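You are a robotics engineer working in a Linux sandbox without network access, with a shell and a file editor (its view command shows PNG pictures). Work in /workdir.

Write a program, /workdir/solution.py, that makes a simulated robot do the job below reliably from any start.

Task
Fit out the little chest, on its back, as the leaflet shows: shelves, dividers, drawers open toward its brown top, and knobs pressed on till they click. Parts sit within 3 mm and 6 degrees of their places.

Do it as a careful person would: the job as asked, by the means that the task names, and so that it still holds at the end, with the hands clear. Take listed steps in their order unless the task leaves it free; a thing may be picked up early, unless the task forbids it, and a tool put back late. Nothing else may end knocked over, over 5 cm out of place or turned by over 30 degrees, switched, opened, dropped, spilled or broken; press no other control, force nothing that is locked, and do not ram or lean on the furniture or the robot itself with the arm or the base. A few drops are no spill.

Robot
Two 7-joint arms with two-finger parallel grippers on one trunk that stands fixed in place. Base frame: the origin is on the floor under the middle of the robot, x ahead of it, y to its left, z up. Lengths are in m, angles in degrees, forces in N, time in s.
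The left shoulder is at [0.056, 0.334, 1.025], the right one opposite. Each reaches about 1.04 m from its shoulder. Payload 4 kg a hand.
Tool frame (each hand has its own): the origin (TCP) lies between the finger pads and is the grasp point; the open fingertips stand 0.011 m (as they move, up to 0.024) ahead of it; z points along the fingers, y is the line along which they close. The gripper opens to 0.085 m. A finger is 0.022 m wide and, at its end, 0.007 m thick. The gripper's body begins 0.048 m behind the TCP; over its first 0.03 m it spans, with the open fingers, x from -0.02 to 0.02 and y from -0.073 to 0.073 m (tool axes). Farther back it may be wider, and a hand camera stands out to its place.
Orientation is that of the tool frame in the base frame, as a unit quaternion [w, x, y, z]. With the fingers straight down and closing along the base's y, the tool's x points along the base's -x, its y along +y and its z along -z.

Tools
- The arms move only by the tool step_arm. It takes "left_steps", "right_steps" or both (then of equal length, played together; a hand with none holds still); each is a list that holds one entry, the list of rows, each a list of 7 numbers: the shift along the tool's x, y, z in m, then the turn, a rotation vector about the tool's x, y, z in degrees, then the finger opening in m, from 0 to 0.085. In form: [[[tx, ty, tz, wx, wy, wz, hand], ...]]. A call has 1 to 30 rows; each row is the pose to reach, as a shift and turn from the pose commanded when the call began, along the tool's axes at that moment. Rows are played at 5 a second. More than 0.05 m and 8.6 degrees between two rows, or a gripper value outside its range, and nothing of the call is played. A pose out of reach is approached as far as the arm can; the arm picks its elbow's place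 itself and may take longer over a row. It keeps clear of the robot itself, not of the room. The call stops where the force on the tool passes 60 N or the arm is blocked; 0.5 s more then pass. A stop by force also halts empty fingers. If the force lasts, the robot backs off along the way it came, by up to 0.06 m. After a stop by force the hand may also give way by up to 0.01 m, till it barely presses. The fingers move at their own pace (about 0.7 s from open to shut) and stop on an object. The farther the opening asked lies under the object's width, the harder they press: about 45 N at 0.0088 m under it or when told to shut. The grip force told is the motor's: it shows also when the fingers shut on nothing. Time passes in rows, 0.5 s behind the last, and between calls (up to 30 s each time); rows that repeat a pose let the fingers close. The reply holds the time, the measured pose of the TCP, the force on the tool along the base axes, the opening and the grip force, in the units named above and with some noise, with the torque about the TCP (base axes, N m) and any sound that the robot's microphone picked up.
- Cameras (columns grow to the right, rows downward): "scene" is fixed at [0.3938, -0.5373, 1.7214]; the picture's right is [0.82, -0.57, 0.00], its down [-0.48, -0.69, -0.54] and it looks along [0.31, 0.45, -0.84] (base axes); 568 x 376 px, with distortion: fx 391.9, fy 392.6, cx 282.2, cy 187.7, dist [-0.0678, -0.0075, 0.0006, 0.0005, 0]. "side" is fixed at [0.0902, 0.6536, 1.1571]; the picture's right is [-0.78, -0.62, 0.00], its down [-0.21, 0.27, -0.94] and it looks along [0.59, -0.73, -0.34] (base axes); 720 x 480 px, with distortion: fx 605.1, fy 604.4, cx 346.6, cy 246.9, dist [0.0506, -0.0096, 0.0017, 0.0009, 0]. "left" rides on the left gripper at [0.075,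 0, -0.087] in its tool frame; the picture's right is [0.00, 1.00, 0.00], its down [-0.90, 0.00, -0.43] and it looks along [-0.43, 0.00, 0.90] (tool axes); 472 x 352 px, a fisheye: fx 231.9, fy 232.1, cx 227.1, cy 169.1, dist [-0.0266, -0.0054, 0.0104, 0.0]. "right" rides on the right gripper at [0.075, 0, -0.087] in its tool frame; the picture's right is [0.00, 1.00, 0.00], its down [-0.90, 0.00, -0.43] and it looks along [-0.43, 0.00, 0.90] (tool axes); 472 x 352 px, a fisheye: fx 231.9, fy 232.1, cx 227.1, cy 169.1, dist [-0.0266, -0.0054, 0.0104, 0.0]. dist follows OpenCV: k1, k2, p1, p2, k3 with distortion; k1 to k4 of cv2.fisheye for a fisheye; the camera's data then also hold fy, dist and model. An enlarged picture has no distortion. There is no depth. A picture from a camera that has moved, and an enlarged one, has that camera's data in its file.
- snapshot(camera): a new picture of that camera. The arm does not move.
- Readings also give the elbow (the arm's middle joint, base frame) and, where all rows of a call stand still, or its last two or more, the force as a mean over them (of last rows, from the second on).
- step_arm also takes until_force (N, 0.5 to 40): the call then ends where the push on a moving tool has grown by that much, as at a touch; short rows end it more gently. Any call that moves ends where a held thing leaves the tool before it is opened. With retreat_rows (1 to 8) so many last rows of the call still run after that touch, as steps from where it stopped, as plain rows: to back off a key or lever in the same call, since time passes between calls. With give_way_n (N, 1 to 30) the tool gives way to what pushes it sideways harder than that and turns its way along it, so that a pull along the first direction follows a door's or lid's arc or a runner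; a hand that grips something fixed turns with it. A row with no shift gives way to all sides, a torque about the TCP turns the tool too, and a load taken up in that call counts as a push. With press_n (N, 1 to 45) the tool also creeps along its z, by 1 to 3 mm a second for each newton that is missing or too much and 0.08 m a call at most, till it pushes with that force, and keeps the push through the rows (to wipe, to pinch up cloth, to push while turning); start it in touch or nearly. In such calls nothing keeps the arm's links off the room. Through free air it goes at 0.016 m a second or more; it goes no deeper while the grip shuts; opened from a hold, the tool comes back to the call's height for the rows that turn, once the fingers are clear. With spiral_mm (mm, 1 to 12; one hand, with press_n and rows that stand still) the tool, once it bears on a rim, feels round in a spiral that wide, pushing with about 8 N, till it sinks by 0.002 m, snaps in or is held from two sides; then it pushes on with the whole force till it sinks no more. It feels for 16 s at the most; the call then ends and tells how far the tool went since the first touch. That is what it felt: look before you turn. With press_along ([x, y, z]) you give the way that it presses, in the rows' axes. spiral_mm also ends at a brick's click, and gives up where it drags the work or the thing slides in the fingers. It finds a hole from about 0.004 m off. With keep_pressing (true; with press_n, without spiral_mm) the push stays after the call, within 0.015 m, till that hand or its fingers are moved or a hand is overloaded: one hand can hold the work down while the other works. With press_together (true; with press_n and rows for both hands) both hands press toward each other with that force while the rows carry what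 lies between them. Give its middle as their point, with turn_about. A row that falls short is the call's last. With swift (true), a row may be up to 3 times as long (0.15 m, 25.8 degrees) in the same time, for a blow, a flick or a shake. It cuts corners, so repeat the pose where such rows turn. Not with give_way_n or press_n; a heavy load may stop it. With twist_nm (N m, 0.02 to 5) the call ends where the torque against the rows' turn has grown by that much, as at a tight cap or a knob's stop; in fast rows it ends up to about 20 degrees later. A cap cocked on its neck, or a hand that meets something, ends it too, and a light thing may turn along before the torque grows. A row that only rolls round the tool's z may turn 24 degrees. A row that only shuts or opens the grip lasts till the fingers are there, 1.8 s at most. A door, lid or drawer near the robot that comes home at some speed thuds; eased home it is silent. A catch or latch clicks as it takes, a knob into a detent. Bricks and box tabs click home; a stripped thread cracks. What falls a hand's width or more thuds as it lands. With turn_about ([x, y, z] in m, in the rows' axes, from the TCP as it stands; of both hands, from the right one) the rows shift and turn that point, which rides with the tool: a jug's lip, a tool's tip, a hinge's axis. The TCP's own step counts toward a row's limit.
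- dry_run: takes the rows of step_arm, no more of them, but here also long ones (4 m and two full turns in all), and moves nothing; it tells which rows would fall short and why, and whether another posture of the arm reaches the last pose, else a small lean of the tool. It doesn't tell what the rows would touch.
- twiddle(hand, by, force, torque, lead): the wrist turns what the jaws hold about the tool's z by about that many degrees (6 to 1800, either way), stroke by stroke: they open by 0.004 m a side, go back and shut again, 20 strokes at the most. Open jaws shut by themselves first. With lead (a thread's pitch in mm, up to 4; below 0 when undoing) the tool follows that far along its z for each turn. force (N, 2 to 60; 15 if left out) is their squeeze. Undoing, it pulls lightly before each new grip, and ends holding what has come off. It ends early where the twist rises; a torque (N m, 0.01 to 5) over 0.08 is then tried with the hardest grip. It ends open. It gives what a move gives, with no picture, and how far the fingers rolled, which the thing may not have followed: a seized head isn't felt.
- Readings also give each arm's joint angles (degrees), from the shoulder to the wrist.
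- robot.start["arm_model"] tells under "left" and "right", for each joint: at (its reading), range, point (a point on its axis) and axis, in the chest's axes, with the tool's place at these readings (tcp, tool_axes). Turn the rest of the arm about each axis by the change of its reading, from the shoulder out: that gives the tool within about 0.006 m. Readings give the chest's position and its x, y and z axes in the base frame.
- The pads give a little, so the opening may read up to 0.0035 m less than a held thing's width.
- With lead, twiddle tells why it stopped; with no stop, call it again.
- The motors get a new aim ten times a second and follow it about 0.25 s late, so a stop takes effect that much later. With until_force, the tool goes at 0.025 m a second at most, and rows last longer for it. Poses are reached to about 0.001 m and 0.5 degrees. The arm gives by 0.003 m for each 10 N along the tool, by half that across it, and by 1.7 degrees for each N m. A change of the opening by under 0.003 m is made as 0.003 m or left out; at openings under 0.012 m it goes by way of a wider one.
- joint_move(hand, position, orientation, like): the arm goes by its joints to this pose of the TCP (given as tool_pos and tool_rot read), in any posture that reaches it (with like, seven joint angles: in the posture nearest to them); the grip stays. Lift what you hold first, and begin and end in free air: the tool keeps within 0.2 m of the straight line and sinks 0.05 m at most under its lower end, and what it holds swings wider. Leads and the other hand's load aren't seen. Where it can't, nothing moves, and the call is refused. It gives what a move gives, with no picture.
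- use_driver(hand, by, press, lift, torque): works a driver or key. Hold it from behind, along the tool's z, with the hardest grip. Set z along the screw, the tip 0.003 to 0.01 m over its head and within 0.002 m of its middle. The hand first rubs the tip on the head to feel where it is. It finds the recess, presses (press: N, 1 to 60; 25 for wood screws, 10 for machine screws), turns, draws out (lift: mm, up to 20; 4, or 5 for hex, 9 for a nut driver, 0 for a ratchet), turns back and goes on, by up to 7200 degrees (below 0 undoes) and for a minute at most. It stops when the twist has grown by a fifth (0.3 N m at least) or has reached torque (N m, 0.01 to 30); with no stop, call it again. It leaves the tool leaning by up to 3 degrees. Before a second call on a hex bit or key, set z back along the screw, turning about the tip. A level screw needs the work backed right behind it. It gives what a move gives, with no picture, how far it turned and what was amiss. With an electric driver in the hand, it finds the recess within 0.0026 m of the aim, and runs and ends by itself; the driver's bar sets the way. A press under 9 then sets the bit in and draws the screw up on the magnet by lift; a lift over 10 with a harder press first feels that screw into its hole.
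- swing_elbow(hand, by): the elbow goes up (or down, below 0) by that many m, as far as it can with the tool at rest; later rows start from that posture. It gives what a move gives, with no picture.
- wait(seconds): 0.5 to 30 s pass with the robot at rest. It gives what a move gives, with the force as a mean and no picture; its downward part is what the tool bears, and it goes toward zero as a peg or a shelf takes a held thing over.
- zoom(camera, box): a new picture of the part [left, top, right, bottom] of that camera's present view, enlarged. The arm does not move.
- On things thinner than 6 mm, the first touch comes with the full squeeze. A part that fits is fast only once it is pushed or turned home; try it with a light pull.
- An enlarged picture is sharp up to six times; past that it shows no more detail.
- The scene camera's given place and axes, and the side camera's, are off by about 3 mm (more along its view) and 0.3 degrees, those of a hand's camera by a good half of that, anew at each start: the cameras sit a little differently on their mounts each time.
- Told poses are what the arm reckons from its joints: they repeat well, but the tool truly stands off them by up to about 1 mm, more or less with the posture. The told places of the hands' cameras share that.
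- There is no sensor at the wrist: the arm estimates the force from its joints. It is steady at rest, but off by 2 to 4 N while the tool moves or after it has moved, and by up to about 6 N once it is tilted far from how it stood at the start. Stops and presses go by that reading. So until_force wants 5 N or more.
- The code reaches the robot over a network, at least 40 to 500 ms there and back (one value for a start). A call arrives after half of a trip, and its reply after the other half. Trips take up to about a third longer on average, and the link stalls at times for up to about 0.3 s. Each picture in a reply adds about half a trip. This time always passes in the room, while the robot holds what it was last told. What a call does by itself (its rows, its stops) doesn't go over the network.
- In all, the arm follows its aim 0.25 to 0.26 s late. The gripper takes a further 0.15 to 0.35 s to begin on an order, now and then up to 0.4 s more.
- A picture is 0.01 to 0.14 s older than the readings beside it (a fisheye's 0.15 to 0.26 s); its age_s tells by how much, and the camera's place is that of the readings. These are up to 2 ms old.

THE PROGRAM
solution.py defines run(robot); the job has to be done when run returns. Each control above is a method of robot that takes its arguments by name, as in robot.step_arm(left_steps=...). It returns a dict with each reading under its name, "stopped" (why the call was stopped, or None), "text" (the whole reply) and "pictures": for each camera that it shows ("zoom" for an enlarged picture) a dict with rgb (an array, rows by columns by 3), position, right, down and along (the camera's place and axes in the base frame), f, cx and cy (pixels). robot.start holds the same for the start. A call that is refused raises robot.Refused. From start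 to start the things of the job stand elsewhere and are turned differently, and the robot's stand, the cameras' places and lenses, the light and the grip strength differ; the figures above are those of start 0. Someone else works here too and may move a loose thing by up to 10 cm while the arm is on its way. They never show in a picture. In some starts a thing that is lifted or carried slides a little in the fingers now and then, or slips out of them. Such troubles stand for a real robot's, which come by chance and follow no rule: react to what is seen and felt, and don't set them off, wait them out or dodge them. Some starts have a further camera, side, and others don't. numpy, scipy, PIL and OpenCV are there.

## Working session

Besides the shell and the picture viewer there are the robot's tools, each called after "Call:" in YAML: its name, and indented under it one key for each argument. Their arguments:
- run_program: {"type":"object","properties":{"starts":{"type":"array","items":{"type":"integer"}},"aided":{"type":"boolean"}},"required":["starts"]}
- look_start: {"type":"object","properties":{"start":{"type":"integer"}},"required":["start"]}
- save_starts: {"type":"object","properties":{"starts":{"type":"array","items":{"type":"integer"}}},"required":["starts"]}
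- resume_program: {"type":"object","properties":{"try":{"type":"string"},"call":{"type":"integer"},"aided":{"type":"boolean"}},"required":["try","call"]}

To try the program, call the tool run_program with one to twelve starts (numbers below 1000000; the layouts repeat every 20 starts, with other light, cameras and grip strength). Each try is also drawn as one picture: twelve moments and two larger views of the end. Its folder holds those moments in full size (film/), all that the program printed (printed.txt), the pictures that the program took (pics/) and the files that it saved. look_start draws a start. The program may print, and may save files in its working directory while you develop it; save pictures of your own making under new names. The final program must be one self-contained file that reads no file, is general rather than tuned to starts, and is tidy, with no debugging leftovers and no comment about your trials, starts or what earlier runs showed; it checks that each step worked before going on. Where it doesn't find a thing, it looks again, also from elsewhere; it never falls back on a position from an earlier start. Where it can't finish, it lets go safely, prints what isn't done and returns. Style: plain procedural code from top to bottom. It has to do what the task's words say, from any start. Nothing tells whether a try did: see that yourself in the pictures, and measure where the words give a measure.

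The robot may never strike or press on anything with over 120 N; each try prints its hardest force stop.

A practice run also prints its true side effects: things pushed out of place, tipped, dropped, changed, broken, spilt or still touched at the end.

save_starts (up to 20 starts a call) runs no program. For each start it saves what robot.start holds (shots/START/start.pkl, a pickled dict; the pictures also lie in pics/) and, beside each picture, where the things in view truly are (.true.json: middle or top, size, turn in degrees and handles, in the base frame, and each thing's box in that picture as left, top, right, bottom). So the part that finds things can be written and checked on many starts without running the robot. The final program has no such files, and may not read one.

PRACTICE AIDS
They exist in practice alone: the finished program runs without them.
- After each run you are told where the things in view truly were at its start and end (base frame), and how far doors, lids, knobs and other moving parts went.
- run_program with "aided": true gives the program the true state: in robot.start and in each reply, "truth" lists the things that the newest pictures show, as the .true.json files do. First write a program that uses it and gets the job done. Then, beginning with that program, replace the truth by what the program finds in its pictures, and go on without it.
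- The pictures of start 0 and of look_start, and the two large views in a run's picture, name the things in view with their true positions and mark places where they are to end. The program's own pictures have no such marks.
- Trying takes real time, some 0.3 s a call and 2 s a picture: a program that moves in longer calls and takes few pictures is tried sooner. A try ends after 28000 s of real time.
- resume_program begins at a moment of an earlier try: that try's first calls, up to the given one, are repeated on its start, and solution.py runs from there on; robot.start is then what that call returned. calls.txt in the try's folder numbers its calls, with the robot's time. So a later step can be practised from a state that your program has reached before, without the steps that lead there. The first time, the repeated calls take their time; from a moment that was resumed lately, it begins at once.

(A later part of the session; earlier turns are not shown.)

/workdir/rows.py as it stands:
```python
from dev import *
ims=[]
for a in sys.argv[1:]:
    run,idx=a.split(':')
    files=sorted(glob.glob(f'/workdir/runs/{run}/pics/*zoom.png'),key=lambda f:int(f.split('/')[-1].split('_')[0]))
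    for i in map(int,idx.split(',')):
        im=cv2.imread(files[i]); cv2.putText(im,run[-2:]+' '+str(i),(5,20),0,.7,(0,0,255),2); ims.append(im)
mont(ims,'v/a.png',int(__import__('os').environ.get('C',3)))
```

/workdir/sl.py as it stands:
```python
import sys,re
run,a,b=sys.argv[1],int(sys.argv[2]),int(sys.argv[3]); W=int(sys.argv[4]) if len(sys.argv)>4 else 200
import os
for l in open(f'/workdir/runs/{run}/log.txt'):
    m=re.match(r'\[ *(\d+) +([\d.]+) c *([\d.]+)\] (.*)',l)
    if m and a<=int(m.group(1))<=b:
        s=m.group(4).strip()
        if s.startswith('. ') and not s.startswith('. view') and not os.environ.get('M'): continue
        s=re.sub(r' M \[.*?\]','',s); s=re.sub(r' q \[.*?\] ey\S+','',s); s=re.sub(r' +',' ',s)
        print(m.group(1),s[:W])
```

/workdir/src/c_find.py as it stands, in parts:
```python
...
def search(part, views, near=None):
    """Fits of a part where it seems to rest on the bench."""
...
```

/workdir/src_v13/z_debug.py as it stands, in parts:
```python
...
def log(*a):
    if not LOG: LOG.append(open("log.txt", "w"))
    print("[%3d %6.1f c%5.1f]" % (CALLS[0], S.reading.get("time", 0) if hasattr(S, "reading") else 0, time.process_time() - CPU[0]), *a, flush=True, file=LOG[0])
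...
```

Call:
run_program:
  starts: [100,102,103,105,108,109,111,113,114,116,118,119]

```text
start 100: the program ran to its end; ended at 976 s after 567 calls; force stops 0; side effects: none; picture: runs/015_start100/film.png
truly, at the start (base frame, m): chest shelf middle [0.765, 0.245, 0.794], turned -90.0 degrees; chest shelf middle [0.815, 0.245, 0.794], turned -90.0 degrees; chest divider middle [0.69, 0.235, 0.797], turned -90.0 degrees; chest divider middle [0.69, 0.19, 0.797], turned -90.0 degrees; chest divider middle [0.69, 0.145, 0.797], turned -90.0 degrees; red little drawer middle [0.723, -0.48, 0.794], turned 156.0 degrees; yellow little drawer middle [0.572, 0.156, 0.803], turned -87.0 degrees; blue little drawer middle [0.715, -0.17, 0.803], turned 0.0 degrees; green little drawer middle [0.689, -0.301, 0.803], turned -5.0 degrees; pink little drawer middle [0.62, -0.185, 0.803], turned -90.0 degrees; purple little drawer middle [0.934, -0.196, 0.794], turned -116.0 degrees; drawer knob middle [0.578, -0.333, 0.778], turned -101.0 degrees; drawer knob middle [0.563, -0.267, 0.778], turned -178.0 degrees; drawer knob middle [0.733, 0.299, 0.778], turned 171.0 degrees; drawer knob middle [0.675, 0.367, 0.778], turned 45.0 degrees; drawer knob middle [0.629, 0.342, 0.778], turned 25.0 degrees
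truly, at the end (base frame, m): chest shelf middle [0.656, 0.0, 0.806], turned -90.0 degrees; chest shelf middle [0.705, 0.0, 0.806], turned -90.0 degrees; chest divider middle [0.729, -0.028, 0.803], turned -90.0 degrees; chest divider middle [0.729, 0.028, 0.803], turned -90.0 degrees; chest divider middle [0.68, 0.0, 0.803], turned -90.0 degrees; red little drawer middle [0.73, 0.056, 0.815], turned -90.0 degrees; yellow little drawer middle [0.73, 0.001, 0.815], turned -90.0 degrees; blue little drawer middle [0.73, -0.056, 0.815], turned -90.0 degrees; green little drawer middle [0.68, 0.042, 0.815], turned -90.0 degrees; pink little drawer middle [0.681, -0.042, 0.815], turned -90.0 degrees; purple little drawer middle [0.631, 0.0, 0.815], turned -90.0 degrees; drawer knob middle [0.631, 0.0, 0.851], turned 4.0 degrees; drawer knob middle [0.681, -0.042, 0.851], turned 109.0 degrees; drawer knob middle [0.73, 0.001, 0.851], turned -165.0 degrees; drawer knob middle [0.73, -0.056, 0.851], turned -11.0 degrees; drawer knob middle [0.73, 0.056, 0.851], turned 0.0 degrees
The chest is fitted out.

start 102: the program ran to its end; ended at 1062 s after 535 calls; force stops 0; side effects: none; picture: runs/015_start102/film.png
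truly, at the start (base frame, m): chest shelf middle [0.715, 0.295, 0.794], turned -90.0 degrees; chest shelf middle [0.765, 0.295, 0.794], turned -90.0 degrees; chest divider middle [0.64, 0.285, 0.797], turned -90.0 degrees; chest divider middle [0.64, 0.24, 0.797], turned -90.0 degrees; chest divider middle [0.64, 0.195, 0.797], turned -90.0 degrees; red little drawer middle [0.665, -0.21, 0.803], turned 90.0 degrees; yellow little drawer middle [0.59, 0.393, 0.803], turned -49.0 degrees; blue little drawer middle [0.665, -0.12, 0.803], turned 0.0 degrees; green little drawer middle [0.645, -0.316, 0.803], turned 140.0 degrees; pink little drawer middle [0.509, -0.209, 0.803], turned -129.0 degrees; purple little drawer middle [0.828, -0.199, 0.799], turned -82.0 degrees; drawer knob middle [0.731, -0.308, 0.778], turned -12.0 degrees; drawer knob middle [0.598, -0.215, 0.778], turned -56.0 degrees; drawer knob middle [0.486, 0.282, 0.778], turned -146.0 degrees; drawer knob middle [0.501, 0.23, 0.778], turned -19.0 degrees; drawer knob middle [0.48, 0.324, 0.778], turned -44.0 degrees
truly, at the end (base frame, m): chest shelf middle [0.606, 0.05, 0.806], turned -90.0 degrees; chest shelf middle [0.655, 0.049, 0.806], turned -90.0 degrees; chest divider middle [0.68, 0.022, 0.803], turned -90.0 degrees; chest divider middle [0.679, 0.078, 0.803], turned -90.0 degrees; chest divider middle [0.63, 0.05, 0.803], turned -90.0 degrees; red little drawer middle [0.679, 0.106, 0.815], turned -90.0 degrees; yellow little drawer middle [0.679, 0.05, 0.815], turned -90.0 degrees; blue little drawer middle [0.68, -0.006, 0.815], turned -90.0 degrees; green little drawer middle [0.63, 0.092, 0.815], turned -90.0 degrees; pink little drawer middle [0.631, 0.009, 0.815], turned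 -90.0 degrees; purple little drawer middle [0.581, 0.051, 0.815], turned -90.0 degrees; drawer knob middle [0.631, 0.009, 0.851], turned 93.0 degrees; drawer knob middle [0.581, 0.051, 0.851], turned 37.0 degrees; drawer knob middle [0.63, 0.092, 0.851], turned -40.0 degrees; drawer knob middle [0.679, 0.106, 0.851], turned 47.0 degrees; drawer knob middle [0.679, 0.05, 0.851], turned 0.0 degrees
The chest is fitted out.

start 103: the program ran to its end; ended at 908 s after 503 calls; force stops 0; side effects: none; picture: runs/015_start103/film.png
truly, at the start (base frame, m): chest shelf middle [0.665, 0.195, 0.794], turned -90.0 degrees; chest shelf middle [0.715, 0.195, 0.794], turned -90.0 degrees; chest divider middle [0.59, 0.185, 0.797], turned -90.0 degrees; chest divider middle [0.59, 0.14, 0.797], turned -90.0 degrees; chest divider middle [0.59, 0.095, 0.797], turned -90.0 degrees; red little drawer middle [0.463, -0.432, 0.803], turned 100.0 degrees; yellow little drawer middle [0.441, 0.179, 0.803], turned -84.0 degrees; blue little drawer middle [0.615, -0.22, 0.803], turned 0.0 degrees; green little drawer middle [0.646, -0.465, 0.803], turned 12.0 degrees; pink little drawer middle [0.52, -0.235, 0.803], turned -90.0 degrees; purple little drawer middle [0.72, -0.306, 0.803], turned -116.0 degrees; drawer knob middle [0.553, -0.329, 0.778], turned -15.0 degrees; drawer knob middle [0.466, -0.331, 0.778], turned -113.0 degrees; drawer knob middle [0.463, 0.105, 0.778], turned 3.0 degrees; drawer knob middle [0.629, 0.248, 0.778], turned 64.0 degrees; drawer knob middle [0.622, 0.291, 0.778], turned -13.0 degrees
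truly, at the end (base frame, m): chest shelf middle [0.556, -0.05, 0.806], turned -90.0 degrees; chest shelf middle [0.605, -0.051, 0.806], turned -90.0 degrees; chest divider middle [0.63, -0.078, 0.803], turned -90.0 degrees; chest divider middle [0.629, -0.022, 0.803], turned -90.0 degrees; chest divider middle [0.58, -0.05, 0.803], turned -90.0 degrees; red little drawer middle [0.629, 0.006, 0.815], turned -90.0 degrees; yellow little drawer middle [0.63, -0.049, 0.815], turned -90.0 degrees; blue little drawer middle [0.63, -0.107, 0.815], turned -90.0 degrees; green little drawer middle [0.58, -0.009, 0.815], turned -90.0 degrees; pink little drawer middle [0.581, -0.092, 0.815], turned -90.0 degrees; purple little drawer middle [0.532, -0.049, 0.815], turned -90.0 degrees; drawer knob middle [0.629, 0.006, 0.851], turned -62.0 degrees; drawer knob middle [0.532, -0.049, 0.851], turned 2.0 degrees; drawer knob middle [0.58, -0.009, 0.851], turned -71.0 degrees; drawer knob middle [0.63, -0.049, 0.851], turned -74.0 degrees; drawer knob middle [0.63, -0.107, 0.851], turned -26.0 degrees
The chest is fitted out.

start 105: the program ran to its end; ended at 989 s after 576 calls; force stops 0; side effects: none; picture: runs/015_start105/film.png
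truly, at the start (base frame, m): chest shelf middle [0.715, 0.295, 0.794], turned -90.0 degrees; chest shelf middle [0.765, 0.295, 0.794], turned -90.0 degrees; chest divider middle [0.64, 0.285, 0.797], turned -90.0 degrees; chest divider middle [0.64, 0.24, 0.797], turned -90.0 degrees; chest divider middle [0.64, 0.195, 0.797], turned -90.0 degrees; red little drawer middle [0.695, -0.212, 0.803], turned 12.0 degrees; yellow little drawer middle [0.521, 0.446, 0.803], turned -173.0 degrees; blue little drawer middle [0.489, -0.335, 0.803], turned 0.0 degrees; green little drawer middle [0.586, -0.438, 0.781], turned 5.0 degrees; pink little drawer middle [0.57, -0.135, 0.803], turned -90.0 degrees; purple little drawer middle [0.762, 0.049, 0.803], turned -89.0 degrees; drawer knob middle [0.517, -0.258, 0.778], turned 48.0 degrees; drawer knob middle [0.666, -0.326, 0.778], turned 177.0 degrees; drawer knob middle [0.726, 0.177, 0.778], turned 69.0 degrees; drawer knob middle [0.648, 0.321, 0.778], turned -140.0 degrees; drawer knob middle [0.59, 0.192, 0.778], turned 60.0 degrees
truly, at the end (base frame, m): chest shelf middle [0.606, 0.05, 0.806], turned -90.0 degrees; chest shelf middle [0.655, 0.05, 0.806], turned -90.0 degrees; chest divider middle [0.68, 0.022, 0.803], turned -90.0 degrees; chest divider middle [0.679, 0.078, 0.803], turned -90.0 degrees; chest divider middle [0.631, 0.05, 0.803], turned -90.0 degrees; red little drawer middle [0.68, 0.106, 0.815], turned -90.0 degrees; yellow little drawer middle [0.68, 0.05, 0.815], turned -90.0 degrees; blue little drawer middle [0.68, -0.005, 0.815], turned -90.0 degrees; green little drawer middle [0.631, 0.092, 0.815], turned -90.0 degrees; pink little drawer middle [0.631, 0.009, 0.815], turned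 -90.0 degrees; purple little drawer middle [0.582, 0.05, 0.815], turned -90.0 degrees; drawer knob middle [0.582, 0.05, 0.851], turned 142.0 degrees; drawer knob middle [0.631, 0.009, 0.851], turned -77.0 degrees; drawer knob middle [0.631, 0.092, 0.851], turned -149.0 degrees; drawer knob middle [0.68, 0.05, 0.851], turned -10.0 degrees; drawer knob middle [0.68, 0.106, 0.851], turned 165.0 degrees
The chest is fitted out.

start 108: the program ran to its end; ended at 977 s after 527 calls; force stops 0; side effects: none; picture: runs/015_start108/film.png
truly, at the start (base frame, m): chest shelf middle [0.715, 0.345, 0.794], turned -90.0 degrees; chest shelf middle [0.765, 0.345, 0.794], turned -90.0 degrees; chest divider middle [0.64, 0.335, 0.797], turned -90.0 degrees; chest divider middle [0.64, 0.29, 0.797], turned -90.0 degrees; chest divider middle [0.64, 0.245, 0.797], turned -90.0 degrees; red little drawer middle [0.691, -0.242, 0.803], turned 118.0 degrees; yellow little drawer middle [0.641, 0.465, 0.803], turned -94.0 degrees; blue little drawer middle [0.665, -0.07, 0.803], turned 0.0 degrees; green little drawer middle [0.604, -0.356, 0.794], turned 8.0 degrees; pink little drawer middle [0.57, -0.085, 0.803], turned -90.0 degrees; purple little drawer middle [0.826, -0.141, 0.801], turned 169.0 degrees; drawer knob middle [0.575, -0.277, 0.778], turned -150.0 degrees; drawer knob middle [0.611, -0.191, 0.778], turned -3.0 degrees; drawer knob middle [0.601, 0.374, 0.778], turned 17.0 degrees; drawer knob middle [0.505, 0.3, 0.778], turned 55.0 degrees; drawer knob middle [0.592, 0.266, 0.778], turned -65.0 degrees
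truly, at the end (base frame, m): chest shelf middle [0.606, 0.1, 0.806], turned 90.0 degrees; chest shelf middle [0.655, 0.101, 0.806], turned 90.0 degrees; chest divider middle [0.679, 0.072, 0.803], turned -90.0 degrees; chest divider middle [0.63, 0.101, 0.803], turned -90.0 degrees; chest divider middle [0.679, 0.129, 0.803], turned -90.0 degrees; red little drawer middle [0.679, 0.157, 0.815], turned -90.0 degrees; yellow little drawer middle [0.68, 0.101, 0.815], turned -90.0 degrees; blue little drawer middle [0.679, 0.044, 0.815], turned -90.0 degrees; green little drawer middle [0.63, 0.143, 0.815], turned -90.0 degrees; pink little drawer middle [0.631, 0.059, 0.815], turned -90.0 degrees; purple little drawer middle [0.582, 0.101, 0.815], turned -90.0 degrees; drawer knob middle [0.582, 0.101, 0.851], turned -58.0 degrees; drawer knob middle [0.631, 0.059, 0.851], turned 106.0 degrees; drawer knob middle [0.679, 0.044, 0.851], turned 79.0 degrees; drawer knob middle [0.679, 0.157, 0.851], turned 113.0 degrees; drawer knob middle [0.63, 0.143, 0.851], turned -20.0 degrees
The chest is fitted out.

start 109: the program ran to its end; ended at 1189 s after 513 calls; force stops 0; side effects: chest drawer pink on the floor; picture: runs/015_start109/film.png
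truly, at the start (base frame, m): chest shelf middle [0.765, 0.195, 0.794], turned -90.0 degrees; chest shelf middle [0.815, 0.195, 0.794], turned -90.0 degrees; chest divider middle [0.69, 0.185, 0.797], turned -90.0 degrees; chest divider middle [0.69, 0.14, 0.797], turned -90.0 degrees; chest divider middle [0.69, 0.095, 0.797], turned -90.0 degrees; red little drawer middle [0.566, -0.452, 0.803], turned 58.0 degrees; yellow little drawer middle [0.544, 0.178, 0.803], turned -170.0 degrees; blue little drawer middle [0.715, -0.22, 0.803], turned 0.0 degrees; green little drawer middle [0.555, -0.342, 0.803], turned 79.0 degrees; pink little drawer middle [0.62, -0.235, 0.803], turned -90.0 degrees; purple little drawer middle [0.862, -0.318, 0.802], turned 139.0 degrees; drawer knob middle [0.729, -0.356, 0.778], turned 37.0 degrees; drawer knob middle [0.669, -0.382, 0.778], turned -64.0 degrees; drawer knob middle [0.729, 0.307, 0.778], turned 81.0 degrees; drawer knob middle [0.65, 0.337, 0.778], turned -123.0 degrees; drawer knob middle [0.711, 0.247, 0.778], turned 77.0 degrees
truly, at the end (base frame, m): chest shelf middle [0.655, -0.05, 0.806], turned -90.0 degrees; chest shelf middle [0.705, -0.051, 0.806], turned -90.0 degrees; chest divider middle [0.729, -0.078, 0.803], turned -90.0 degrees; chest divider middle [0.73, -0.022, 0.803], turned -90.0 degrees; chest divider middle [0.68, -0.05, 0.803], turned -90.0 degrees; red little drawer middle [0.729, 0.006, 0.815], turned -90.0 degrees; yellow little drawer middle [0.729, -0.049, 0.815], turned -90.0 degrees; blue little drawer middle [0.729, -0.106, 0.815], turned -89.0 degrees; green little drawer middle [0.68, -0.007, 0.815], turned -90.0 degrees; pink little drawer middle [0.069, 0.544, 0.021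], turned -143.0 degrees; purple little drawer middle [0.862, -0.318, 0.802], turned 139.0 degrees; drawer knob middle [0.729, -0.356, 0.778], turned 37.0 degrees; drawer knob middle [0.669, -0.382, 0.778], turned -64.0 degrees; drawer knob middle [0.729, 0.307, 0.778], turned 81.0 degrees; drawer knob middle [0.65, 0.337, 0.778], turned -123.0 degrees; drawer knob middle [0.711, 0.247, 0.778], turned 77.0 degrees
Not done: pink, purple, knob, knob, knob, knob, knob, knob

start 111: the program ran to its end; ended at 939 s after 551 calls; force stops 0; side effects: none; picture: runs/015_start111/film.png
truly, at the start (base frame, m): chest shelf middle [0.765, 0.295, 0.794], turned -90.0 degrees; chest shelf middle [0.815, 0.295, 0.794], turned -90.0 degrees; chest divider middle [0.69, 0.285, 0.797], turned -90.0 degrees; chest divider middle [0.69, 0.24, 0.797], turned -90.0 degrees; chest divider middle [0.69, 0.195, 0.797], turned -90.0 degrees; red little drawer middle [0.623, -0.389, 0.8], turned 103.0 degrees; yellow little drawer middle [0.538, 0.194, 0.803], turned -131.0 degrees; blue little drawer middle [0.715, -0.12, 0.803], turned 0.0 degrees; green little drawer middle [0.594, -0.266, 0.803], turned -114.0 degrees; pink little drawer middle [0.719, -0.207, 0.803], turned 100.0 degrees; purple little drawer middle [0.857, -0.142, 0.802], turned 156.0 degrees; drawer knob middle [0.791, -0.319, 0.778], turned -89.0 degrees; drawer knob middle [0.839, -0.303, 0.778], turned 53.0 degrees; drawer knob middle [0.621, 0.298, 0.778], turned -59.0 degrees; drawer knob middle [0.534, 0.421, 0.778], turned -15.0 degrees; drawer knob middle [0.72, 0.343, 0.778], turned 36.0 degrees
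truly, at the end (base frame, m): chest shelf middle [0.656, 0.05, 0.806], turned -90.0 degrees; chest shelf middle [0.705, 0.05, 0.806], turned -90.0 degrees; chest divider middle [0.73, 0.022, 0.803], turned -90.0 degrees; chest divider middle [0.729, 0.078, 0.803], turned -90.0 degrees; chest divider middle [0.68, 0.05, 0.803], turned -90.0 degrees; red little drawer middle [0.729, 0.106, 0.815], turned -90.0 degrees; yellow little drawer middle [0.729, 0.05, 0.815], turned -90.0 degrees; blue little drawer middle [0.73, -0.006, 0.815], turned -90.0 degrees; green little drawer middle [0.681, 0.092, 0.815], turned -90.0 degrees; pink little drawer middle [0.681, 0.009, 0.815], turned -90.0 degrees; purple little drawer middle [0.631, 0.051, 0.815], turned -90.0 degrees; drawer knob middle [0.631, 0.051, 0.851], turned 23.0 degrees; drawer knob middle [0.681, 0.009, 0.851], turned 146.0 degrees; drawer knob middle [0.729, 0.106, 0.851], turned -28.0 degrees; drawer knob middle [0.73, -0.006, 0.851], turned 88.0 degrees; drawer knob middle [0.729, 0.05, 0.851], turned 37.0 degrees
The chest is fitted out.

start 113: the program ran to its end; ended at 1050 s after 503 calls; force stops 0; side effects: none; picture: runs/015_start113/film.png
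truly, at the start (base frame, m): chest shelf middle [0.665, 0.145, 0.794], turned -90.0 degrees; chest shelf middle [0.715, 0.145, 0.794], turned -90.0 degrees; chest divider middle [0.59, 0.135, 0.797], turned -90.0 degrees; chest divider middle [0.59, 0.09, 0.797], turned -90.0 degrees; chest divider middle [0.59, 0.045, 0.797], turned -90.0 degrees; red little drawer middle [0.474, -0.507, 0.803], turned 104.0 degrees; yellow little drawer middle [0.551, 0.195, 0.803], turned -96.0 degrees; blue little drawer middle [0.615, -0.27, 0.803], turned 0.0 degrees; green little drawer middle [0.632, -0.439, 0.803], turned -112.0 degrees; pink little drawer middle [0.52, -0.285, 0.803], turned -90.0 degrees; purple little drawer middle [0.79, -0.279, 0.8], turned -172.0 degrees; drawer knob middle [0.478, -0.435, 0.778], turned -134.0 degrees; drawer knob middle [0.54, -0.492, 0.778], turned 28.0 degrees; drawer knob middle [0.485, 0.032, 0.778], turned -81.0 degrees; drawer knob middle [0.543, 0.272, 0.778], turned -32.0 degrees; drawer knob middle [0.497, 0.281, 0.778], turned -91.0 degrees
truly, at the end (base frame, m): chest shelf middle [0.556, -0.101, 0.806], turned -90.0 degrees; chest shelf middle [0.605, -0.1, 0.806], turned -90.0 degrees; chest divider middle [0.629, -0.128, 0.803], turned -90.0 degrees; chest divider middle [0.629, -0.072, 0.803], turned -90.0 degrees; chest divider middle [0.58, -0.1, 0.803], turned -90.0 degrees; red little drawer middle [0.629, -0.044, 0.815], turned -90.0 degrees; yellow little drawer middle [0.63, -0.099, 0.815], turned -90.0 degrees; blue little drawer middle [0.63, -0.155, 0.815], turned -90.0 degrees; green little drawer middle [0.581, -0.058, 0.815], turned -90.0 degrees; pink little drawer middle [0.581, -0.142, 0.815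], turned -90.0 degrees; purple little drawer middle [0.532, -0.1, 0.815], turned -90.0 degrees; drawer knob middle [0.629, -0.044, 0.851], turned -168.0 degrees; drawer knob middle [0.63, -0.155, 0.851], turned -20.0 degrees; drawer knob middle [0.532, -0.1, 0.851], turned -139.0 degrees; drawer knob middle [0.63, -0.099, 0.851], turned -49.0 degrees; drawer knob middle [0.581, -0.142, 0.851], turned 2.0 degrees
The chest is fitted out.

start 114: the program ran to its end; ended at 1178 s after 551 calls; force stops 0; side effects: none; picture: runs/015_start114/film.png
truly, at the start (base frame, m): chest shelf middle [0.715, 0.345, 0.794], turned -90.0 degrees; chest shelf middle [0.765, 0.345, 0.794], turned -90.0 degrees; chest divider middle [0.64, 0.335, 0.797], turned -90.0 degrees; chest divider middle [0.64, 0.29, 0.797], turned -90.0 degrees; chest divider middle [0.64, 0.245, 0.797], turned -90.0 degrees; red little drawer middle [0.518, -0.216, 0.803], turned 165.0 degrees; yellow little drawer middle [0.653, 0.482, 0.803], turned -87.0 degrees; blue little drawer middle [0.665, -0.07, 0.803], turned 0.0 degrees; green little drawer middle [0.599, -0.302, 0.803], turned -57.0 degrees; pink little drawer middle [0.57, -0.085, 0.803], turned -90.0 degrees; purple little drawer middle [0.841, -0.103, 0.794], turned 90.0 degrees; drawer knob middle [0.556, -0.377, 0.769], turned -111.0 degrees; drawer knob middle [0.737, -0.198, 0.778], turned -81.0 degrees; drawer knob middle [0.492, 0.287, 0.778], turned -40.0 degrees; drawer knob middle [0.633, 0.362, 0.778], turned 102.0 degrees; drawer knob middle [0.51, 0.489, 0.778], turned -60.0 degrees
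truly, at the end (base frame, m): chest shelf middle [0.606, 0.1, 0.806], turned 90.0 degrees; chest shelf middle [0.655, 0.1, 0.806], turned 90.0 degrees; chest divider middle [0.679, 0.072, 0.803], turned -90.0 degrees; chest divider middle [0.631, 0.1, 0.803], turned -90.0 degrees; chest divider middle [0.679, 0.128, 0.803], turned -90.0 degrees; red little drawer middle [0.68, 0.156, 0.815], turned -90.0 degrees; yellow little drawer middle [0.68, 0.1, 0.815], turned -90.0 degrees; blue little drawer middle [0.68, 0.044, 0.815], turned -90.0 degrees; green little drawer middle [0.631, 0.142, 0.815], turned -90.0 degrees; pink little drawer middle [0.631, 0.059, 0.815], turned -90.0 degrees; purple little drawer middle [0.582, 0.1, 0.815], turned -90.0 degrees; drawer knob middle [0.582, 0.1, 0.851], turned -9.0 degrees; drawer knob middle [0.631, 0.059, 0.851], turned 6.0 degrees; drawer knob middle [0.68, 0.1, 0.851], turned 8.0 degrees; drawer knob middle [0.68, 0.044, 0.851], turned 57.0 degrees; drawer knob middle [0.631, 0.142, 0.851], turned -13.0 degrees
The chest is fitted out.

start 116: the program ran to its end; ended at 1011 s after 565 calls; force stops 0; side effects: none; picture: runs/015_start116/film.png
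truly, at the start (base frame, m): chest shelf middle [0.665, 0.145, 0.794], turned -90.0 degrees; chest shelf middle [0.715, 0.145, 0.794], turned -90.0 degrees; chest divider middle [0.59, 0.135, 0.797], turned -90.0 degrees; chest divider middle [0.59, 0.09, 0.797], turned -90.0 degrees; chest divider middle [0.59, 0.045, 0.797], turned -90.0 degrees; red little drawer middle [0.57, -0.585, 0.781], turned -14.0 degrees; yellow little drawer middle [0.496, 0.243, 0.803], turned -48.0 degrees; blue little drawer middle [0.615, -0.27, 0.803], turned 0.0 degrees; green little drawer middle [0.446, -0.498, 0.803], turned -28.0 degrees; pink little drawer middle [0.52, -0.285, 0.803], turned -90.0 degrees; purple little drawer middle [0.752, -0.353, 0.803], turned -118.0 degrees; drawer knob middle [0.661, -0.51, 0.778], turned 67.0 degrees; drawer knob middle [0.652, -0.383, 0.778], turned 11.0 degrees; drawer knob middle [0.423, 0.178, 0.778], turned -77.0 degrees; drawer knob middle [0.617, 0.211, 0.778], turned -133.0 degrees; drawer knob middle [0.438, 0.125, 0.778], turned 118.0 degrees
truly, at the end (base frame, m): chest shelf middle [0.556, -0.1, 0.806], turned -90.0 degrees; chest shelf middle [0.605, -0.1, 0.806], turned -90.0 degrees; chest divider middle [0.629, -0.128, 0.803], turned -90.0 degrees; chest divider middle [0.629, -0.072, 0.803], turned -90.0 degrees; chest divider middle [0.58, -0.1, 0.803], turned -90.0 degrees; red little drawer middle [0.629, -0.044, 0.815], turned -90.0 degrees; yellow little drawer middle [0.63, -0.1, 0.815], turned -90.0 degrees; blue little drawer middle [0.63, -0.156, 0.815], turned -90.0 degrees; green little drawer middle [0.581, -0.059, 0.815], turned -90.0 degrees; pink little drawer middle [0.581, -0.143, 0.815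], turned -90.0 degrees; purple little drawer middle [0.532, -0.099, 0.815], turned -90.0 degrees; drawer knob middle [0.629, -0.044, 0.851], turned 35.0 degrees; drawer knob middle [0.63, -0.156, 0.851], turned -51.0 degrees; drawer knob middle [0.581, -0.059, 0.851], turned -168.0 degrees; drawer knob middle [0.63, -0.1, 0.851], turned 154.0 degrees; drawer knob middle [0.532, -0.099, 0.851], turned 42.0 degrees
The chest is fitted out.

start 118: the program ran to its end; ended at 864 s after 541 calls; force stops 0; side effects: none; picture: runs/015_start118/film.png
truly, at the start (base frame, m): chest shelf middle [0.765, 0.245, 0.794], turned -90.0 degrees; chest shelf middle [0.815, 0.245, 0.794], turned -90.0 degrees; chest divider middle [0.69, 0.235, 0.797], turned -90.0 degrees; chest divider middle [0.69, 0.19, 0.797], turned -90.0 degrees; chest divider middle [0.69, 0.145, 0.797], turned -90.0 degrees; red little drawer middle [0.715, -0.26, 0.803], turned 90.0 degrees; yellow little drawer middle [0.57, 0.189, 0.803], turned -93.0 degrees; blue little drawer middle [0.535, -0.272, 0.803], turned 155.0 degrees; green little drawer middle [0.649, -0.443, 0.8], turned 125.0 degrees; pink little drawer middle [0.62, -0.185, 0.803], turned -90.0 degrees; purple little drawer middle [0.846, -0.253, 0.803], turned 149.0 degrees; drawer knob middle [0.798, -0.368, 0.778], turned 167.0 degrees; drawer knob middle [0.691, -0.327, 0.778], turned -107.0 degrees; drawer knob middle [0.622, 0.362, 0.778], turned 153.0 degrees; drawer knob middle [0.565, 0.344, 0.778], turned 66.0 degrees; drawer knob middle [0.523, 0.226, 0.778], turned 54.0 degrees
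truly, at the end (base frame, m): chest shelf middle [0.656, 0.001, 0.806], turned -90.0 degrees; chest shelf middle [0.705, 0.0, 0.806], turned -90.0 degrees; chest divider middle [0.729, -0.028, 0.803], turned -90.0 degrees; chest divider middle [0.729, 0.029, 0.803], turned -90.0 degrees; chest divider middle [0.68, 0.0, 0.803], turned -90.0 degrees; red little drawer middle [0.729, 0.056, 0.815], turned -90.0 degrees; yellow little drawer middle [0.73, 0.0, 0.815], turned -90.0 degrees; blue little drawer middle [0.729, -0.056, 0.815], turned -90.0 degrees; green little drawer middle [0.68, 0.042, 0.815], turned -90.0 degrees; pink little drawer middle [0.681, -0.042, 0.815], turned -90.0 degrees; purple little drawer middle [0.632, 0.002, 0.815], turned -90.0 degrees; drawer knob middle [0.681, -0.042, 0.851], turned 120.0 degrees; drawer knob middle [0.632, 0.002, 0.851], turned -1.0 degrees; drawer knob middle [0.729, -0.056, 0.851], turned 79.0 degrees; drawer knob middle [0.729, 0.056, 0.851], turned 21.0 degrees; drawer knob middle [0.68, 0.042, 0.851], turned 128.0 degrees
The chest is fitted out.

start 119: the program ran to its end; ended at 916 s after 546 calls; force stops 0; side effects: none; picture: runs/015_start119/film.png
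truly, at the start (base frame, m): chest shelf middle [0.765, 0.145, 0.794], turned -90.0 degrees; chest shelf middle [0.815, 0.145, 0.794], turned -90.0 degrees; chest divider middle [0.69, 0.135, 0.797], turned -90.0 degrees; chest divider middle [0.69, 0.09, 0.797], turned -90.0 degrees; chest divider middle [0.69, 0.045, 0.797], turned -90.0 degrees; red little drawer middle [0.553, -0.38, 0.803], turned 98.0 degrees; yellow little drawer middle [0.734, 0.292, 0.803], turned -145.0 degrees; blue little drawer middle [0.715, -0.27, 0.803], turned 0.0 degrees; green little drawer middle [0.569, -0.512, 0.803], turned -86.0 degrees; pink little drawer middle [0.62, -0.285, 0.803], turned -90.0 degrees; purple little drawer middle [0.869, -0.307, 0.801], turned 26.0 degrees; drawer knob middle [0.719, -0.508, 0.778], turned 0.0 degrees; drawer knob middle [0.669, -0.38, 0.778], turned -162.0 degrees; drawer knob middle [0.541, 0.148, 0.778], turned -168.0 degrees; drawer knob middle [0.537, 0.202, 0.778], turned 101.0 degrees; drawer knob middle [0.608, 0.269, 0.778], turned -41.0 degrees
truly, at the end (base frame, m): chest shelf middle [0.656, -0.1, 0.806], turned -90.0 degrees; chest shelf middle [0.705, -0.101, 0.806], turned -90.0 degrees; chest divider middle [0.729, -0.071, 0.803], turned -90.0 degrees; chest divider middle [0.68, -0.099, 0.803], turned -90.0 degrees; chest divider middle [0.73, -0.127, 0.803], turned -90.0 degrees; red little drawer middle [0.729, -0.043, 0.815], turned -90.0 degrees; yellow little drawer middle [0.729, -0.099, 0.815], turned -90.0 degrees; blue little drawer middle [0.73, -0.155, 0.815], turned -90.0 degrees; green little drawer middle [0.68, -0.057, 0.815], turned -90.0 degrees; pink little drawer middle [0.681, -0.141, 0.815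], turned -90.0 degrees; purple little drawer middle [0.631, -0.099, 0.815], turned -90.0 degrees; drawer knob middle [0.681, -0.141, 0.851], turned -43.0 degrees; drawer knob middle [0.631, -0.099, 0.851], turned -55.0 degrees; drawer knob middle [0.73, -0.155, 0.851], turned 113.0 degrees; drawer knob middle [0.729, -0.099, 0.851], turned 5.0 degrees; drawer knob middle [0.729, -0.043, 0.851], turned 19.0 degrees
The chest is fitted out.
```

```bash
cd /workdir; W=200 python3 lg.py 015_start109 | tail -42 | cut -c1-220; grep -c LOST runs/015*/log.txt
```

```text
== 015_start109 done 9 t 1188.8 cpu 486.1
    i yel@209:lw48t25,25 lean-4.7/1.0 . in
    i blu@245:rw48t8,8 take0.04 i blu@256:rw48t5,8 . in
    i pin@314:rw42t0,0 lean3.7/1.0 <slip> LOST@338 H0.1@349- H0.2@358- H0.1@367- H0.13@388- H0.13@409- H0.13@430- H0.13@441- H0.13@450- H0.13@459- H0.13@468- H0.13@478- H0.13@487- chestr0.44 chestr0.37 H
runs/015_start100/log.txt:0
runs/015_start102/log.txt:0
runs/015_start103/log.txt:0
runs/015_start105/log.txt:0
runs/015_start108/log.txt:0
runs/015_start109/log.txt:1
runs/015_start111/log.txt:0
runs/015_start113/log.txt:0
runs/015_start114/log.txt:0
runs/015_start116/log.txt:0
runs/015_start118/log.txt:0
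runs/015_start119/log.txt:0
```

```bash
cd /workdir && M=1 python3 sl.py 015_start109 312 342 200; grep -c "left the tool" runs/01[15]*/log.txt | tr '\n' ' '
```

```text
312 . r n0 [ 0.638 -0.267 0.944] err [-0. -0.9 0.6] 0.4 F [-1.5, 2.2, 0.4] w85.1 {'joint': 1}
313 . r n2 [ 0.638 -0.267 0.944] err [-0. -0.5 0.3] 0.2 F [-1.5, 2.5, 0.9] w85.1
314 . view 91 right f618
314 inspect pink [ 621.3 -233.8 801. ] [ 0.2 0.1 -89.8] [(0.23, 0.33), (0.26, 0.26), (0.27, 0.4), (0.31, 0.29), (0.26, 0.37), (0.87, 1.16)]
314 JOB pink right cost 0 w42 tilt 0,0 seat [680.1 -90.9 812.2] [ -0. 0. -89.9]
315 . r n0 [ 0.653 -0.135 0.954] err [0.3 0.1 1.3] 0.2 F [-1.0, -0.2, -0.1] w85.1 {'joint': 1}
316 . r n2 [ 0.653 -0.135 0.953] err [ 0.1 -0. 0.1] 0.2 F [-1.0, 0.4, -0.1] w85.1
317 . view 92 right f458
317 chest right backing 0.96 (0.32 0.27 -0.07 | 0.00 -0.00 -0.02)
317 best divider [0.25 0.6 0.8 0.76 0.77 0.88 0.88 0.87 0.5 ]
317 lean 3.7 found 1.0
318 . r n1 [ 0.653 -0.135 0.953] err [ 0.1 -0. 0.1] 0.2 F [-1.0, 0.5, -0.2] w0.0
319 . r n0 [ 0.681 -0.075 0.883] err [0.6 0.1 0.4] 0.1 F [0.6, 0.0, -0.8] w0.0 {'joint': 1}
320 . r n2 [ 0.68 -0.075 0.869] err [-0.4 0.2 0.8] 0.0 F [-1.1, 1.3, 0.7] w0.0
321 . r n6 [ 0.68 -0.075 0.848] err [-0. 0.3 -0. ] 0.1 F [0.8, 0.9, 0.7] w0.0 T {'until_force': 8}
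322 . r n8 [ 0.68 -0.063 0.848] err [ 0.3 -0.8 0.1] 0.2 F [1.9, -1.9, 0.1] w0.0 T {'until_force': 8}
323 . r n2 [ 0.68 -0.067 0.848] err [-0.2 0.7 -0.3] 0.1 F [1.7, 1.9, 0.8] w0.0
324 . r n7 [ 0.68 -0.068 0.888] err [ 0.2 -0.3 0.3] 0.1 F [-1.6, 0.2, 0.3] w0.0
325 . r n1 [ 0.68 -0.068 0.888] err [ 0.1 -0.2 -0.2] 0.0 F [-1.5, 0.1, 0.2] w84.8
326 . r n0 [ 0.653 -0.135 0.953] err [-0.3 -0.2 0.4] 0.2 F [-0.5, 1.2, -1.4] w84.8 {'joint': 1}
327 . r n2 [ 0.653 -0.135 0.953] err [-0.3 -0. -0. ] 0.2 F [-0.3, 1.5, -1.4] w84.8
328 . view 93 right f458
328 chest right backing 0.90 (0.27 -0.18 0.13 | 0.00 -0.00 -0.00)
328 best divider [0.46 0.67 0.77 0.87 0.86 0.84 0.64 0.63 0.69]
328 lean -0.4 found 1.0
329 . r n1 [ 0.653 -0.135 0.953] err [-0.1 -0. 0.2] 0.1 F [-0.6, 1.4, -1.3] w56.0
330 . r n0 [ 0.621 -0.234 0.869] err [0.2 0.2 0.2] 0.1 F [0.2, 2.7, 0.1] w56.0 {'joint': 1}
331 . r n2 [ 0.621 -0.233 0.869] err [-0. 0.5 0.1] 0.1 F [0.2, 2.6, -0.1] w56.0
332 . view 94 right f576
332 take pink backing 0.84 moved (0.07 -0.79 -0.65 | -0.24 0.10 -0.06) flat True
333 . r n1 [ 0.621 -0.234 0.856] err [ 0.3 -0.1 0.3] 0.1 F [0.4, 1.4, 0.8] w56.0
334 . r n5 [ 0.621 -0.234 0.838] err [ 0.1 -0.2 -0. ] 0.1 F [0.5, 0.6, 1.3] w56.0 {'until_force': 10}
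335 . r n1 [ 0.621 -0.234 0.838] err [-0. -0.1 0.2] 0.0 F [0.5, 0.5, 1.4] w41.7 T
336 . r n4 [ 0.62 -0.234 0.854] err [-0.3 -0.2 -0.2] 0.0 F [0.6, 0.9, -1.9] w41.7
338 . r n2 [ 0.621 -0.234 0.93 ] err [ 0.1 -0.4 1.3] 0.2 F [-0.1, 1.4, -0.9] w0.0 ['stopped in row 2 (right hand): the held thing left the tool; the commanded pose is now the measured one']
338 LOST pink [ 0.621 -0.234 0.802]
339 . r n7 [ 0.62 -0.234 0.97 ] err [-0.7 0.1 -0.2] 0.2 F [0.3, 0.6, -1.2] w0.0
340 . r n1 [ 0.62 -0.234 0.969] err [-0.6 0.1 -0.5] 0.2 F [0.2, 0.7, -1.2] w85.1
341 . r n0 [ 0.61 -0.202 1.039] err [0.2 0.3 0.2] 0.3 F [-0.8, 1.9, -2.0] w85.1 {'joint': 1}
342 . r n2 [ 0.61 -0.202 1.038] err [ 0.2 -0. -0.2] 0.3 F [-0.7, 1.7, -1.9] w85.1
runs/011_start40/log.txt:0 runs/011_start41/log.txt:0 runs/011_start42/log.txt:0 runs/011_start43/log.txt:0 runs/011_start44/log.txt:0 runs/011_start47/log.txt:1 runs/011_start50/log.txt:0 runs/011_start51/log.txt:1 runs/011_start52/log.txt:0 runs/011_start54/log.txt:0 runs/011_start55/log.txt:1 runs/011_start57/log.txt:0 runs/015_start100/log.txt:0 runs/015_start102/log.txt:0 runs/015_start103/log.txt:0 runs/015_start105/log.txt:0 runs/015_start108/log.txt:0 runs/015_start109/log.txt:1 runs/015_start111/log.txt:0 runs/015_start113/log.txt:0 runs/015_start114/log.txt:0 runs/015_start116/log.txt:0 runs/015_start118/log.txt:0 runs/015_start119/log.txt:0 
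```

```bash
cd /workdir && ls runs/015_start109/ runs/015_start109/film; ls runs/015_start109/pics | sed -n 1,400p | grep -v zoom | head -5; grep -n "^33[4-9]\|^34[0-2]" runs/015_start109/calls.txt | cut -c1-250; cat runs/015_start109/printed.txt; C=4 python3 rows.py 015_start109:94,95,96,97
```

```text
runs/015_start109/:
calls.txt
film
film.png
log.txt
pics
printed.txt
solution.py
views.pkl

runs/015_start109/film:
00_0s.png
01_50s.png
02_75s.png
03_154s.png
04_193s.png
05_276s.png
06_344s.png
07_488s.png
08_604s.png
09_873s.png
10_1060s.png
11_1189s.png
000_left.json
000_left.png
000_right.json
000_right.png
000_scene.json
334:334 605.2 s step_arm
335:335 607.0 s step_arm
336:336 608.5 s step_arm
337:337 609.9 s step_arm
338:338 611.6 s wait
339:339 613.7 s step_arm
340:340 615.7 s step_arm
341:341 617.3 s joint_move
342:342 618.4 s step_arm
Not done: pink, purple, knob, knob, knob, knob, knob, knob
```

View /workdir/v/a.png

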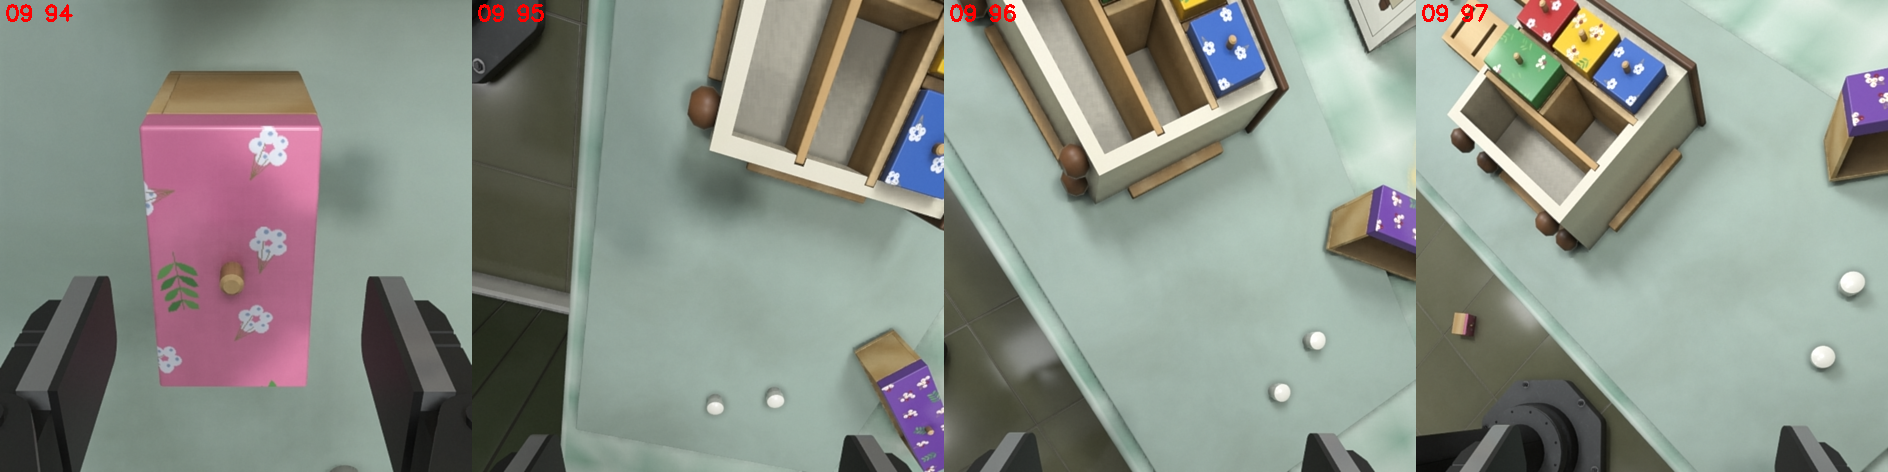

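```bash
cd /workdir && python3 - <<'E'
import glob,re
import numpy as np
for f in sorted(glob.glob('runs/0*/log.txt')):
    L=open(f).read().split('\n')
    for i,l in enumerate(L):
        if 'left the tool' in l or ('LOST' in l and not any('left the tool' in x or 'DROPPING' in x for x in L[max(i-8,0):i])):
            if any('DROPPING' in x for x in L[max(i-4,0):i]): continue
            job=[x for x in L[:i] if 'JOB' in x][-1]
            name=job.split('JOB')[1].split()[0]
            pos=re.search(r'\[ ?(-?[\d.]+) +(-?[\d.]+) +(-?[\d.]+) *\] err',l)
            nxt=next((x for x in L[i:] if re.search(r'\] (hunt|inspect|find|look).*'+name+r' \[',x)),None)
            p=nxt and re.search(name+r' \[ *(-?[\d.]+) +(-?[\d.]+) +(-?[\d.]+)',nxt)
            P=pos and np.array(list(map(float,pos.groups())))
            Q=p and np.array(list(map(float,p.groups())))/1000
            print(f[5:16], l[:12], ' '.join(job.split('JOB')[1].split()[:7]), P, Q if p else None, '%.3f'%np.linalg.norm((P-Q)[:2]) if pos and p else '', 'thud' if any('thud' in x for x in L[i:i+3]) else '')
E
```

```text
008_start22 [212  367.3  blue right cost 1.5 w48 tilt 8,8 [ 0.671 -0.062  0.929] [ 0.6591 -0.1789  0.7908] 0.118 
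008_start22 [298  521.3  pink right cost 1.2 w42 tilt 0,0 [0.63  0.007 0.919] [0.6301 0.006  0.8094] 0.001 
010_start23 [288  508.2  blue right cost 1.0 w42 tilt 0,0 [ 0.679 -0.249  0.934] [ 0.6046 -0.2334  0.8005] 0.076 
011_start47 [243  461.4  yellow left cost 0 w42 tilt 16,16 [0.729 0.103 0.88 ] [0.7294 0.0987 0.8121] 0.004 
011_start51 [156  284.8  divider left cost 0 w6 tilt 16,16 [0.685 0.286 0.925] [0.6881 0.2627 0.7839] 0.024 
011_start55 [921 2227.7  purple right cost 0 w42 tilt 22,25 [ 0.827 -0.274  0.992] [ 0.8704 -0.256   0.7913] 0.047 
012_start62 [484 1021.5  purple right cost 0 w6 tilt 46,45 [ 0.62  -0.332  0.914] [ 0.6093 -0.3926  0.7862] 0.062 
012_start65 [642 1368.8  knob right cost 0 w18 tilt 55,35 None [ 0.5526 -0.214   0.779 ]  
012_start65 [644 1372.3  knob right cost 0 w18 tilt 55,35 [ 0.566 -0.202  0.826] [ 0.5526 -0.214   0.779 ] 0.018 
012_start68 [474 1045.3  purple right cost 0 w42 tilt 20,25 [ 0.805 -0.11   0.952] [ 0.8308 -0.1142  0.7967] 0.026 thud
012_start73 [242  516.4  divider left cost 0 w6 tilt 16,16 [0.585 0.135 0.85 ] [0.589  0.1314 0.7962] 0.005 
012_start73 [548 1130.0  green right cost 0 w42 tilt 0,0 [ 0.631 -0.44   0.944] [ 0.6389 -0.4432  0.7996] 0.009 
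012_start73 [550 1132.3  green right cost 0 w42 tilt 0,0 [ 0.63  -0.44   0.945] [ 0.6389 -0.4432  0.7996] 0.009 
012_start73 [737 1489.1  purple right cost 0 w42 tilt 12,16 [ 0.77  -0.258  1.016] [ 0.8299 -0.2741  0.7906] 0.062 thud
013_start63 [ 50  138.2  shelf left cost 0 w6 tilt 0,0 [0.664 0.195 0.919] [0.6469 0.1903 0.7863] 0.018 
013_start63 [346  643.4  blue right cost 0 w42 tilt 0,0 [ 0.618 -0.21   0.928] [ 0.6167 -0.2122  0.7989] 0.003 thud
013_start70 [382  753.7  green left cost 0 w76 tilt 65,25 [0.521 0.461 0.884] [0.5215 0.4986 0.7856] 0.038 
013_start70 [564 1110.7  pink right cost 0 w42 tilt 0,0 [ 0.685 -0.295  0.945] [ 0.6746 -0.3075  0.8   ] 0.016 thud
015_start10 [338  611.6  pink right cost 0 w42 tilt 0,0 [ 0.621 -0.234  0.93 ] None  
```

```bash
cd /workdir && cat > exp_slip.py <<'E'
import numpy as np
OPEN = 0.0
def run(robot):
    def go(rows):
        r = robot.step_arm(right_steps=[rows])
        print(r["time"], r["right_tool_pos"], r["right_grip_width"], r["right_grip_force"], r["stopped"], [l for l in r["text"].split("\n") if "heard" in l])
        return r
    go([[0,0,0,0,0,0,OPEN]])
    go([[0,0,-h,0,0,0,OPEN] for h in (0.004,0.012,0.016,0.016)])
    r = go([[0,0,-h,0,0,0,OPEN] for h in (0.038,0.076)])
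    for k in range(3):
        r = robot.wait(seconds=0.5); print(r["time"], r["right_grip_width"], r["stopped"], [l for l in r["text"].split("\n") if "heard" in l])
E
cp exp_slip.py solution.py
```

```text
(no output)
```

Call:
resume_program:
  try: "015_start109"
  call: 334

```text
start 109: the program ran to its end; ended at 614 s after 6 calls; force stops 0; side effects: none; picture: runs/016_start109/film.png
truly, at the start (base frame, m): chest shelf middle [0.765, 0.195, 0.794], turned -90.0 degrees; chest shelf middle [0.815, 0.195, 0.794], turned -90.0 degrees; chest divider middle [0.69, 0.185, 0.797], turned -90.0 degrees; chest divider middle [0.69, 0.14, 0.797], turned -90.0 degrees; chest divider middle [0.69, 0.095, 0.797], turned -90.0 degrees; red little drawer middle [0.566, -0.452, 0.803], turned 58.0 degrees; yellow little drawer middle [0.544, 0.178, 0.803], turned -170.0 degrees; blue little drawer middle [0.715, -0.22, 0.803], turned 0.0 degrees; green little drawer middle [0.555, -0.342, 0.803], turned 79.0 degrees; pink little drawer middle [0.62, -0.235, 0.803], turned -90.0 degrees; purple little drawer middle [0.862, -0.318, 0.802], turned 139.0 degrees; drawer knob middle [0.729, -0.356, 0.778], turned 37.0 degrees; drawer knob middle [0.669, -0.382, 0.778], turned -64.0 degrees; drawer knob middle [0.729, 0.307, 0.778], turned 81.0 degrees; drawer knob middle [0.65, 0.337, 0.778], turned -123.0 degrees; drawer knob middle [0.711, 0.247, 0.778], turned 77.0 degrees
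truly, at the end (base frame, m): chest shelf middle [0.655, -0.05, 0.806], turned -90.0 degrees; chest shelf middle [0.705, -0.051, 0.806], turned -90.0 degrees; chest divider middle [0.729, -0.078, 0.803], turned -90.0 degrees; chest divider middle [0.73, -0.022, 0.803], turned -90.0 degrees; chest divider middle [0.68, -0.05, 0.803], turned -90.0 degrees; red little drawer middle [0.729, 0.006, 0.815], turned -90.0 degrees; yellow little drawer middle [0.729, -0.049, 0.815], turned -90.0 degrees; blue little drawer middle [0.729, -0.106, 0.815], turned -89.0 degrees; green little drawer middle [0.68, -0.007, 0.815], turned -90.0 degrees; pink little drawer middle [0.551, -0.235, 0.79], turned -90.0 degrees; purple little drawer middle [0.862, -0.318, 0.802], turned 139.0 degrees; drawer knob middle [0.729, -0.356, 0.778], turned 37.0 degrees; drawer knob middle [0.669, -0.382, 0.778], turned -64.0 degrees; drawer knob middle [0.729, 0.307, 0.778], turned 81.0 degrees; drawer knob middle [0.65, 0.337, 0.778], turned -123.0 degrees; drawer knob middle [0.711, 0.247, 0.778], turned 77.0 degrees
607.2 [0.6208, -0.2336, 0.8388] 0.0417 39.0 None []
608.7 [0.6204, -0.2334, 0.8548] 0.0417 39.7 None []
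610.2 [0.6205, -0.2334, 0.9304] 0.0123 1.8 stopped in row 2 (right hand): the held thing left the tool; the commanded pose is now the measured one []
611.4 0.0 None []
612.5 0.0 None []
613.7 0.0 None []
```

```bash
cd /workdir && sed 's/^OPEN = .*/OPEN = 0.0385/' exp_slip.py > solution.py
```

```text
(no output)
```

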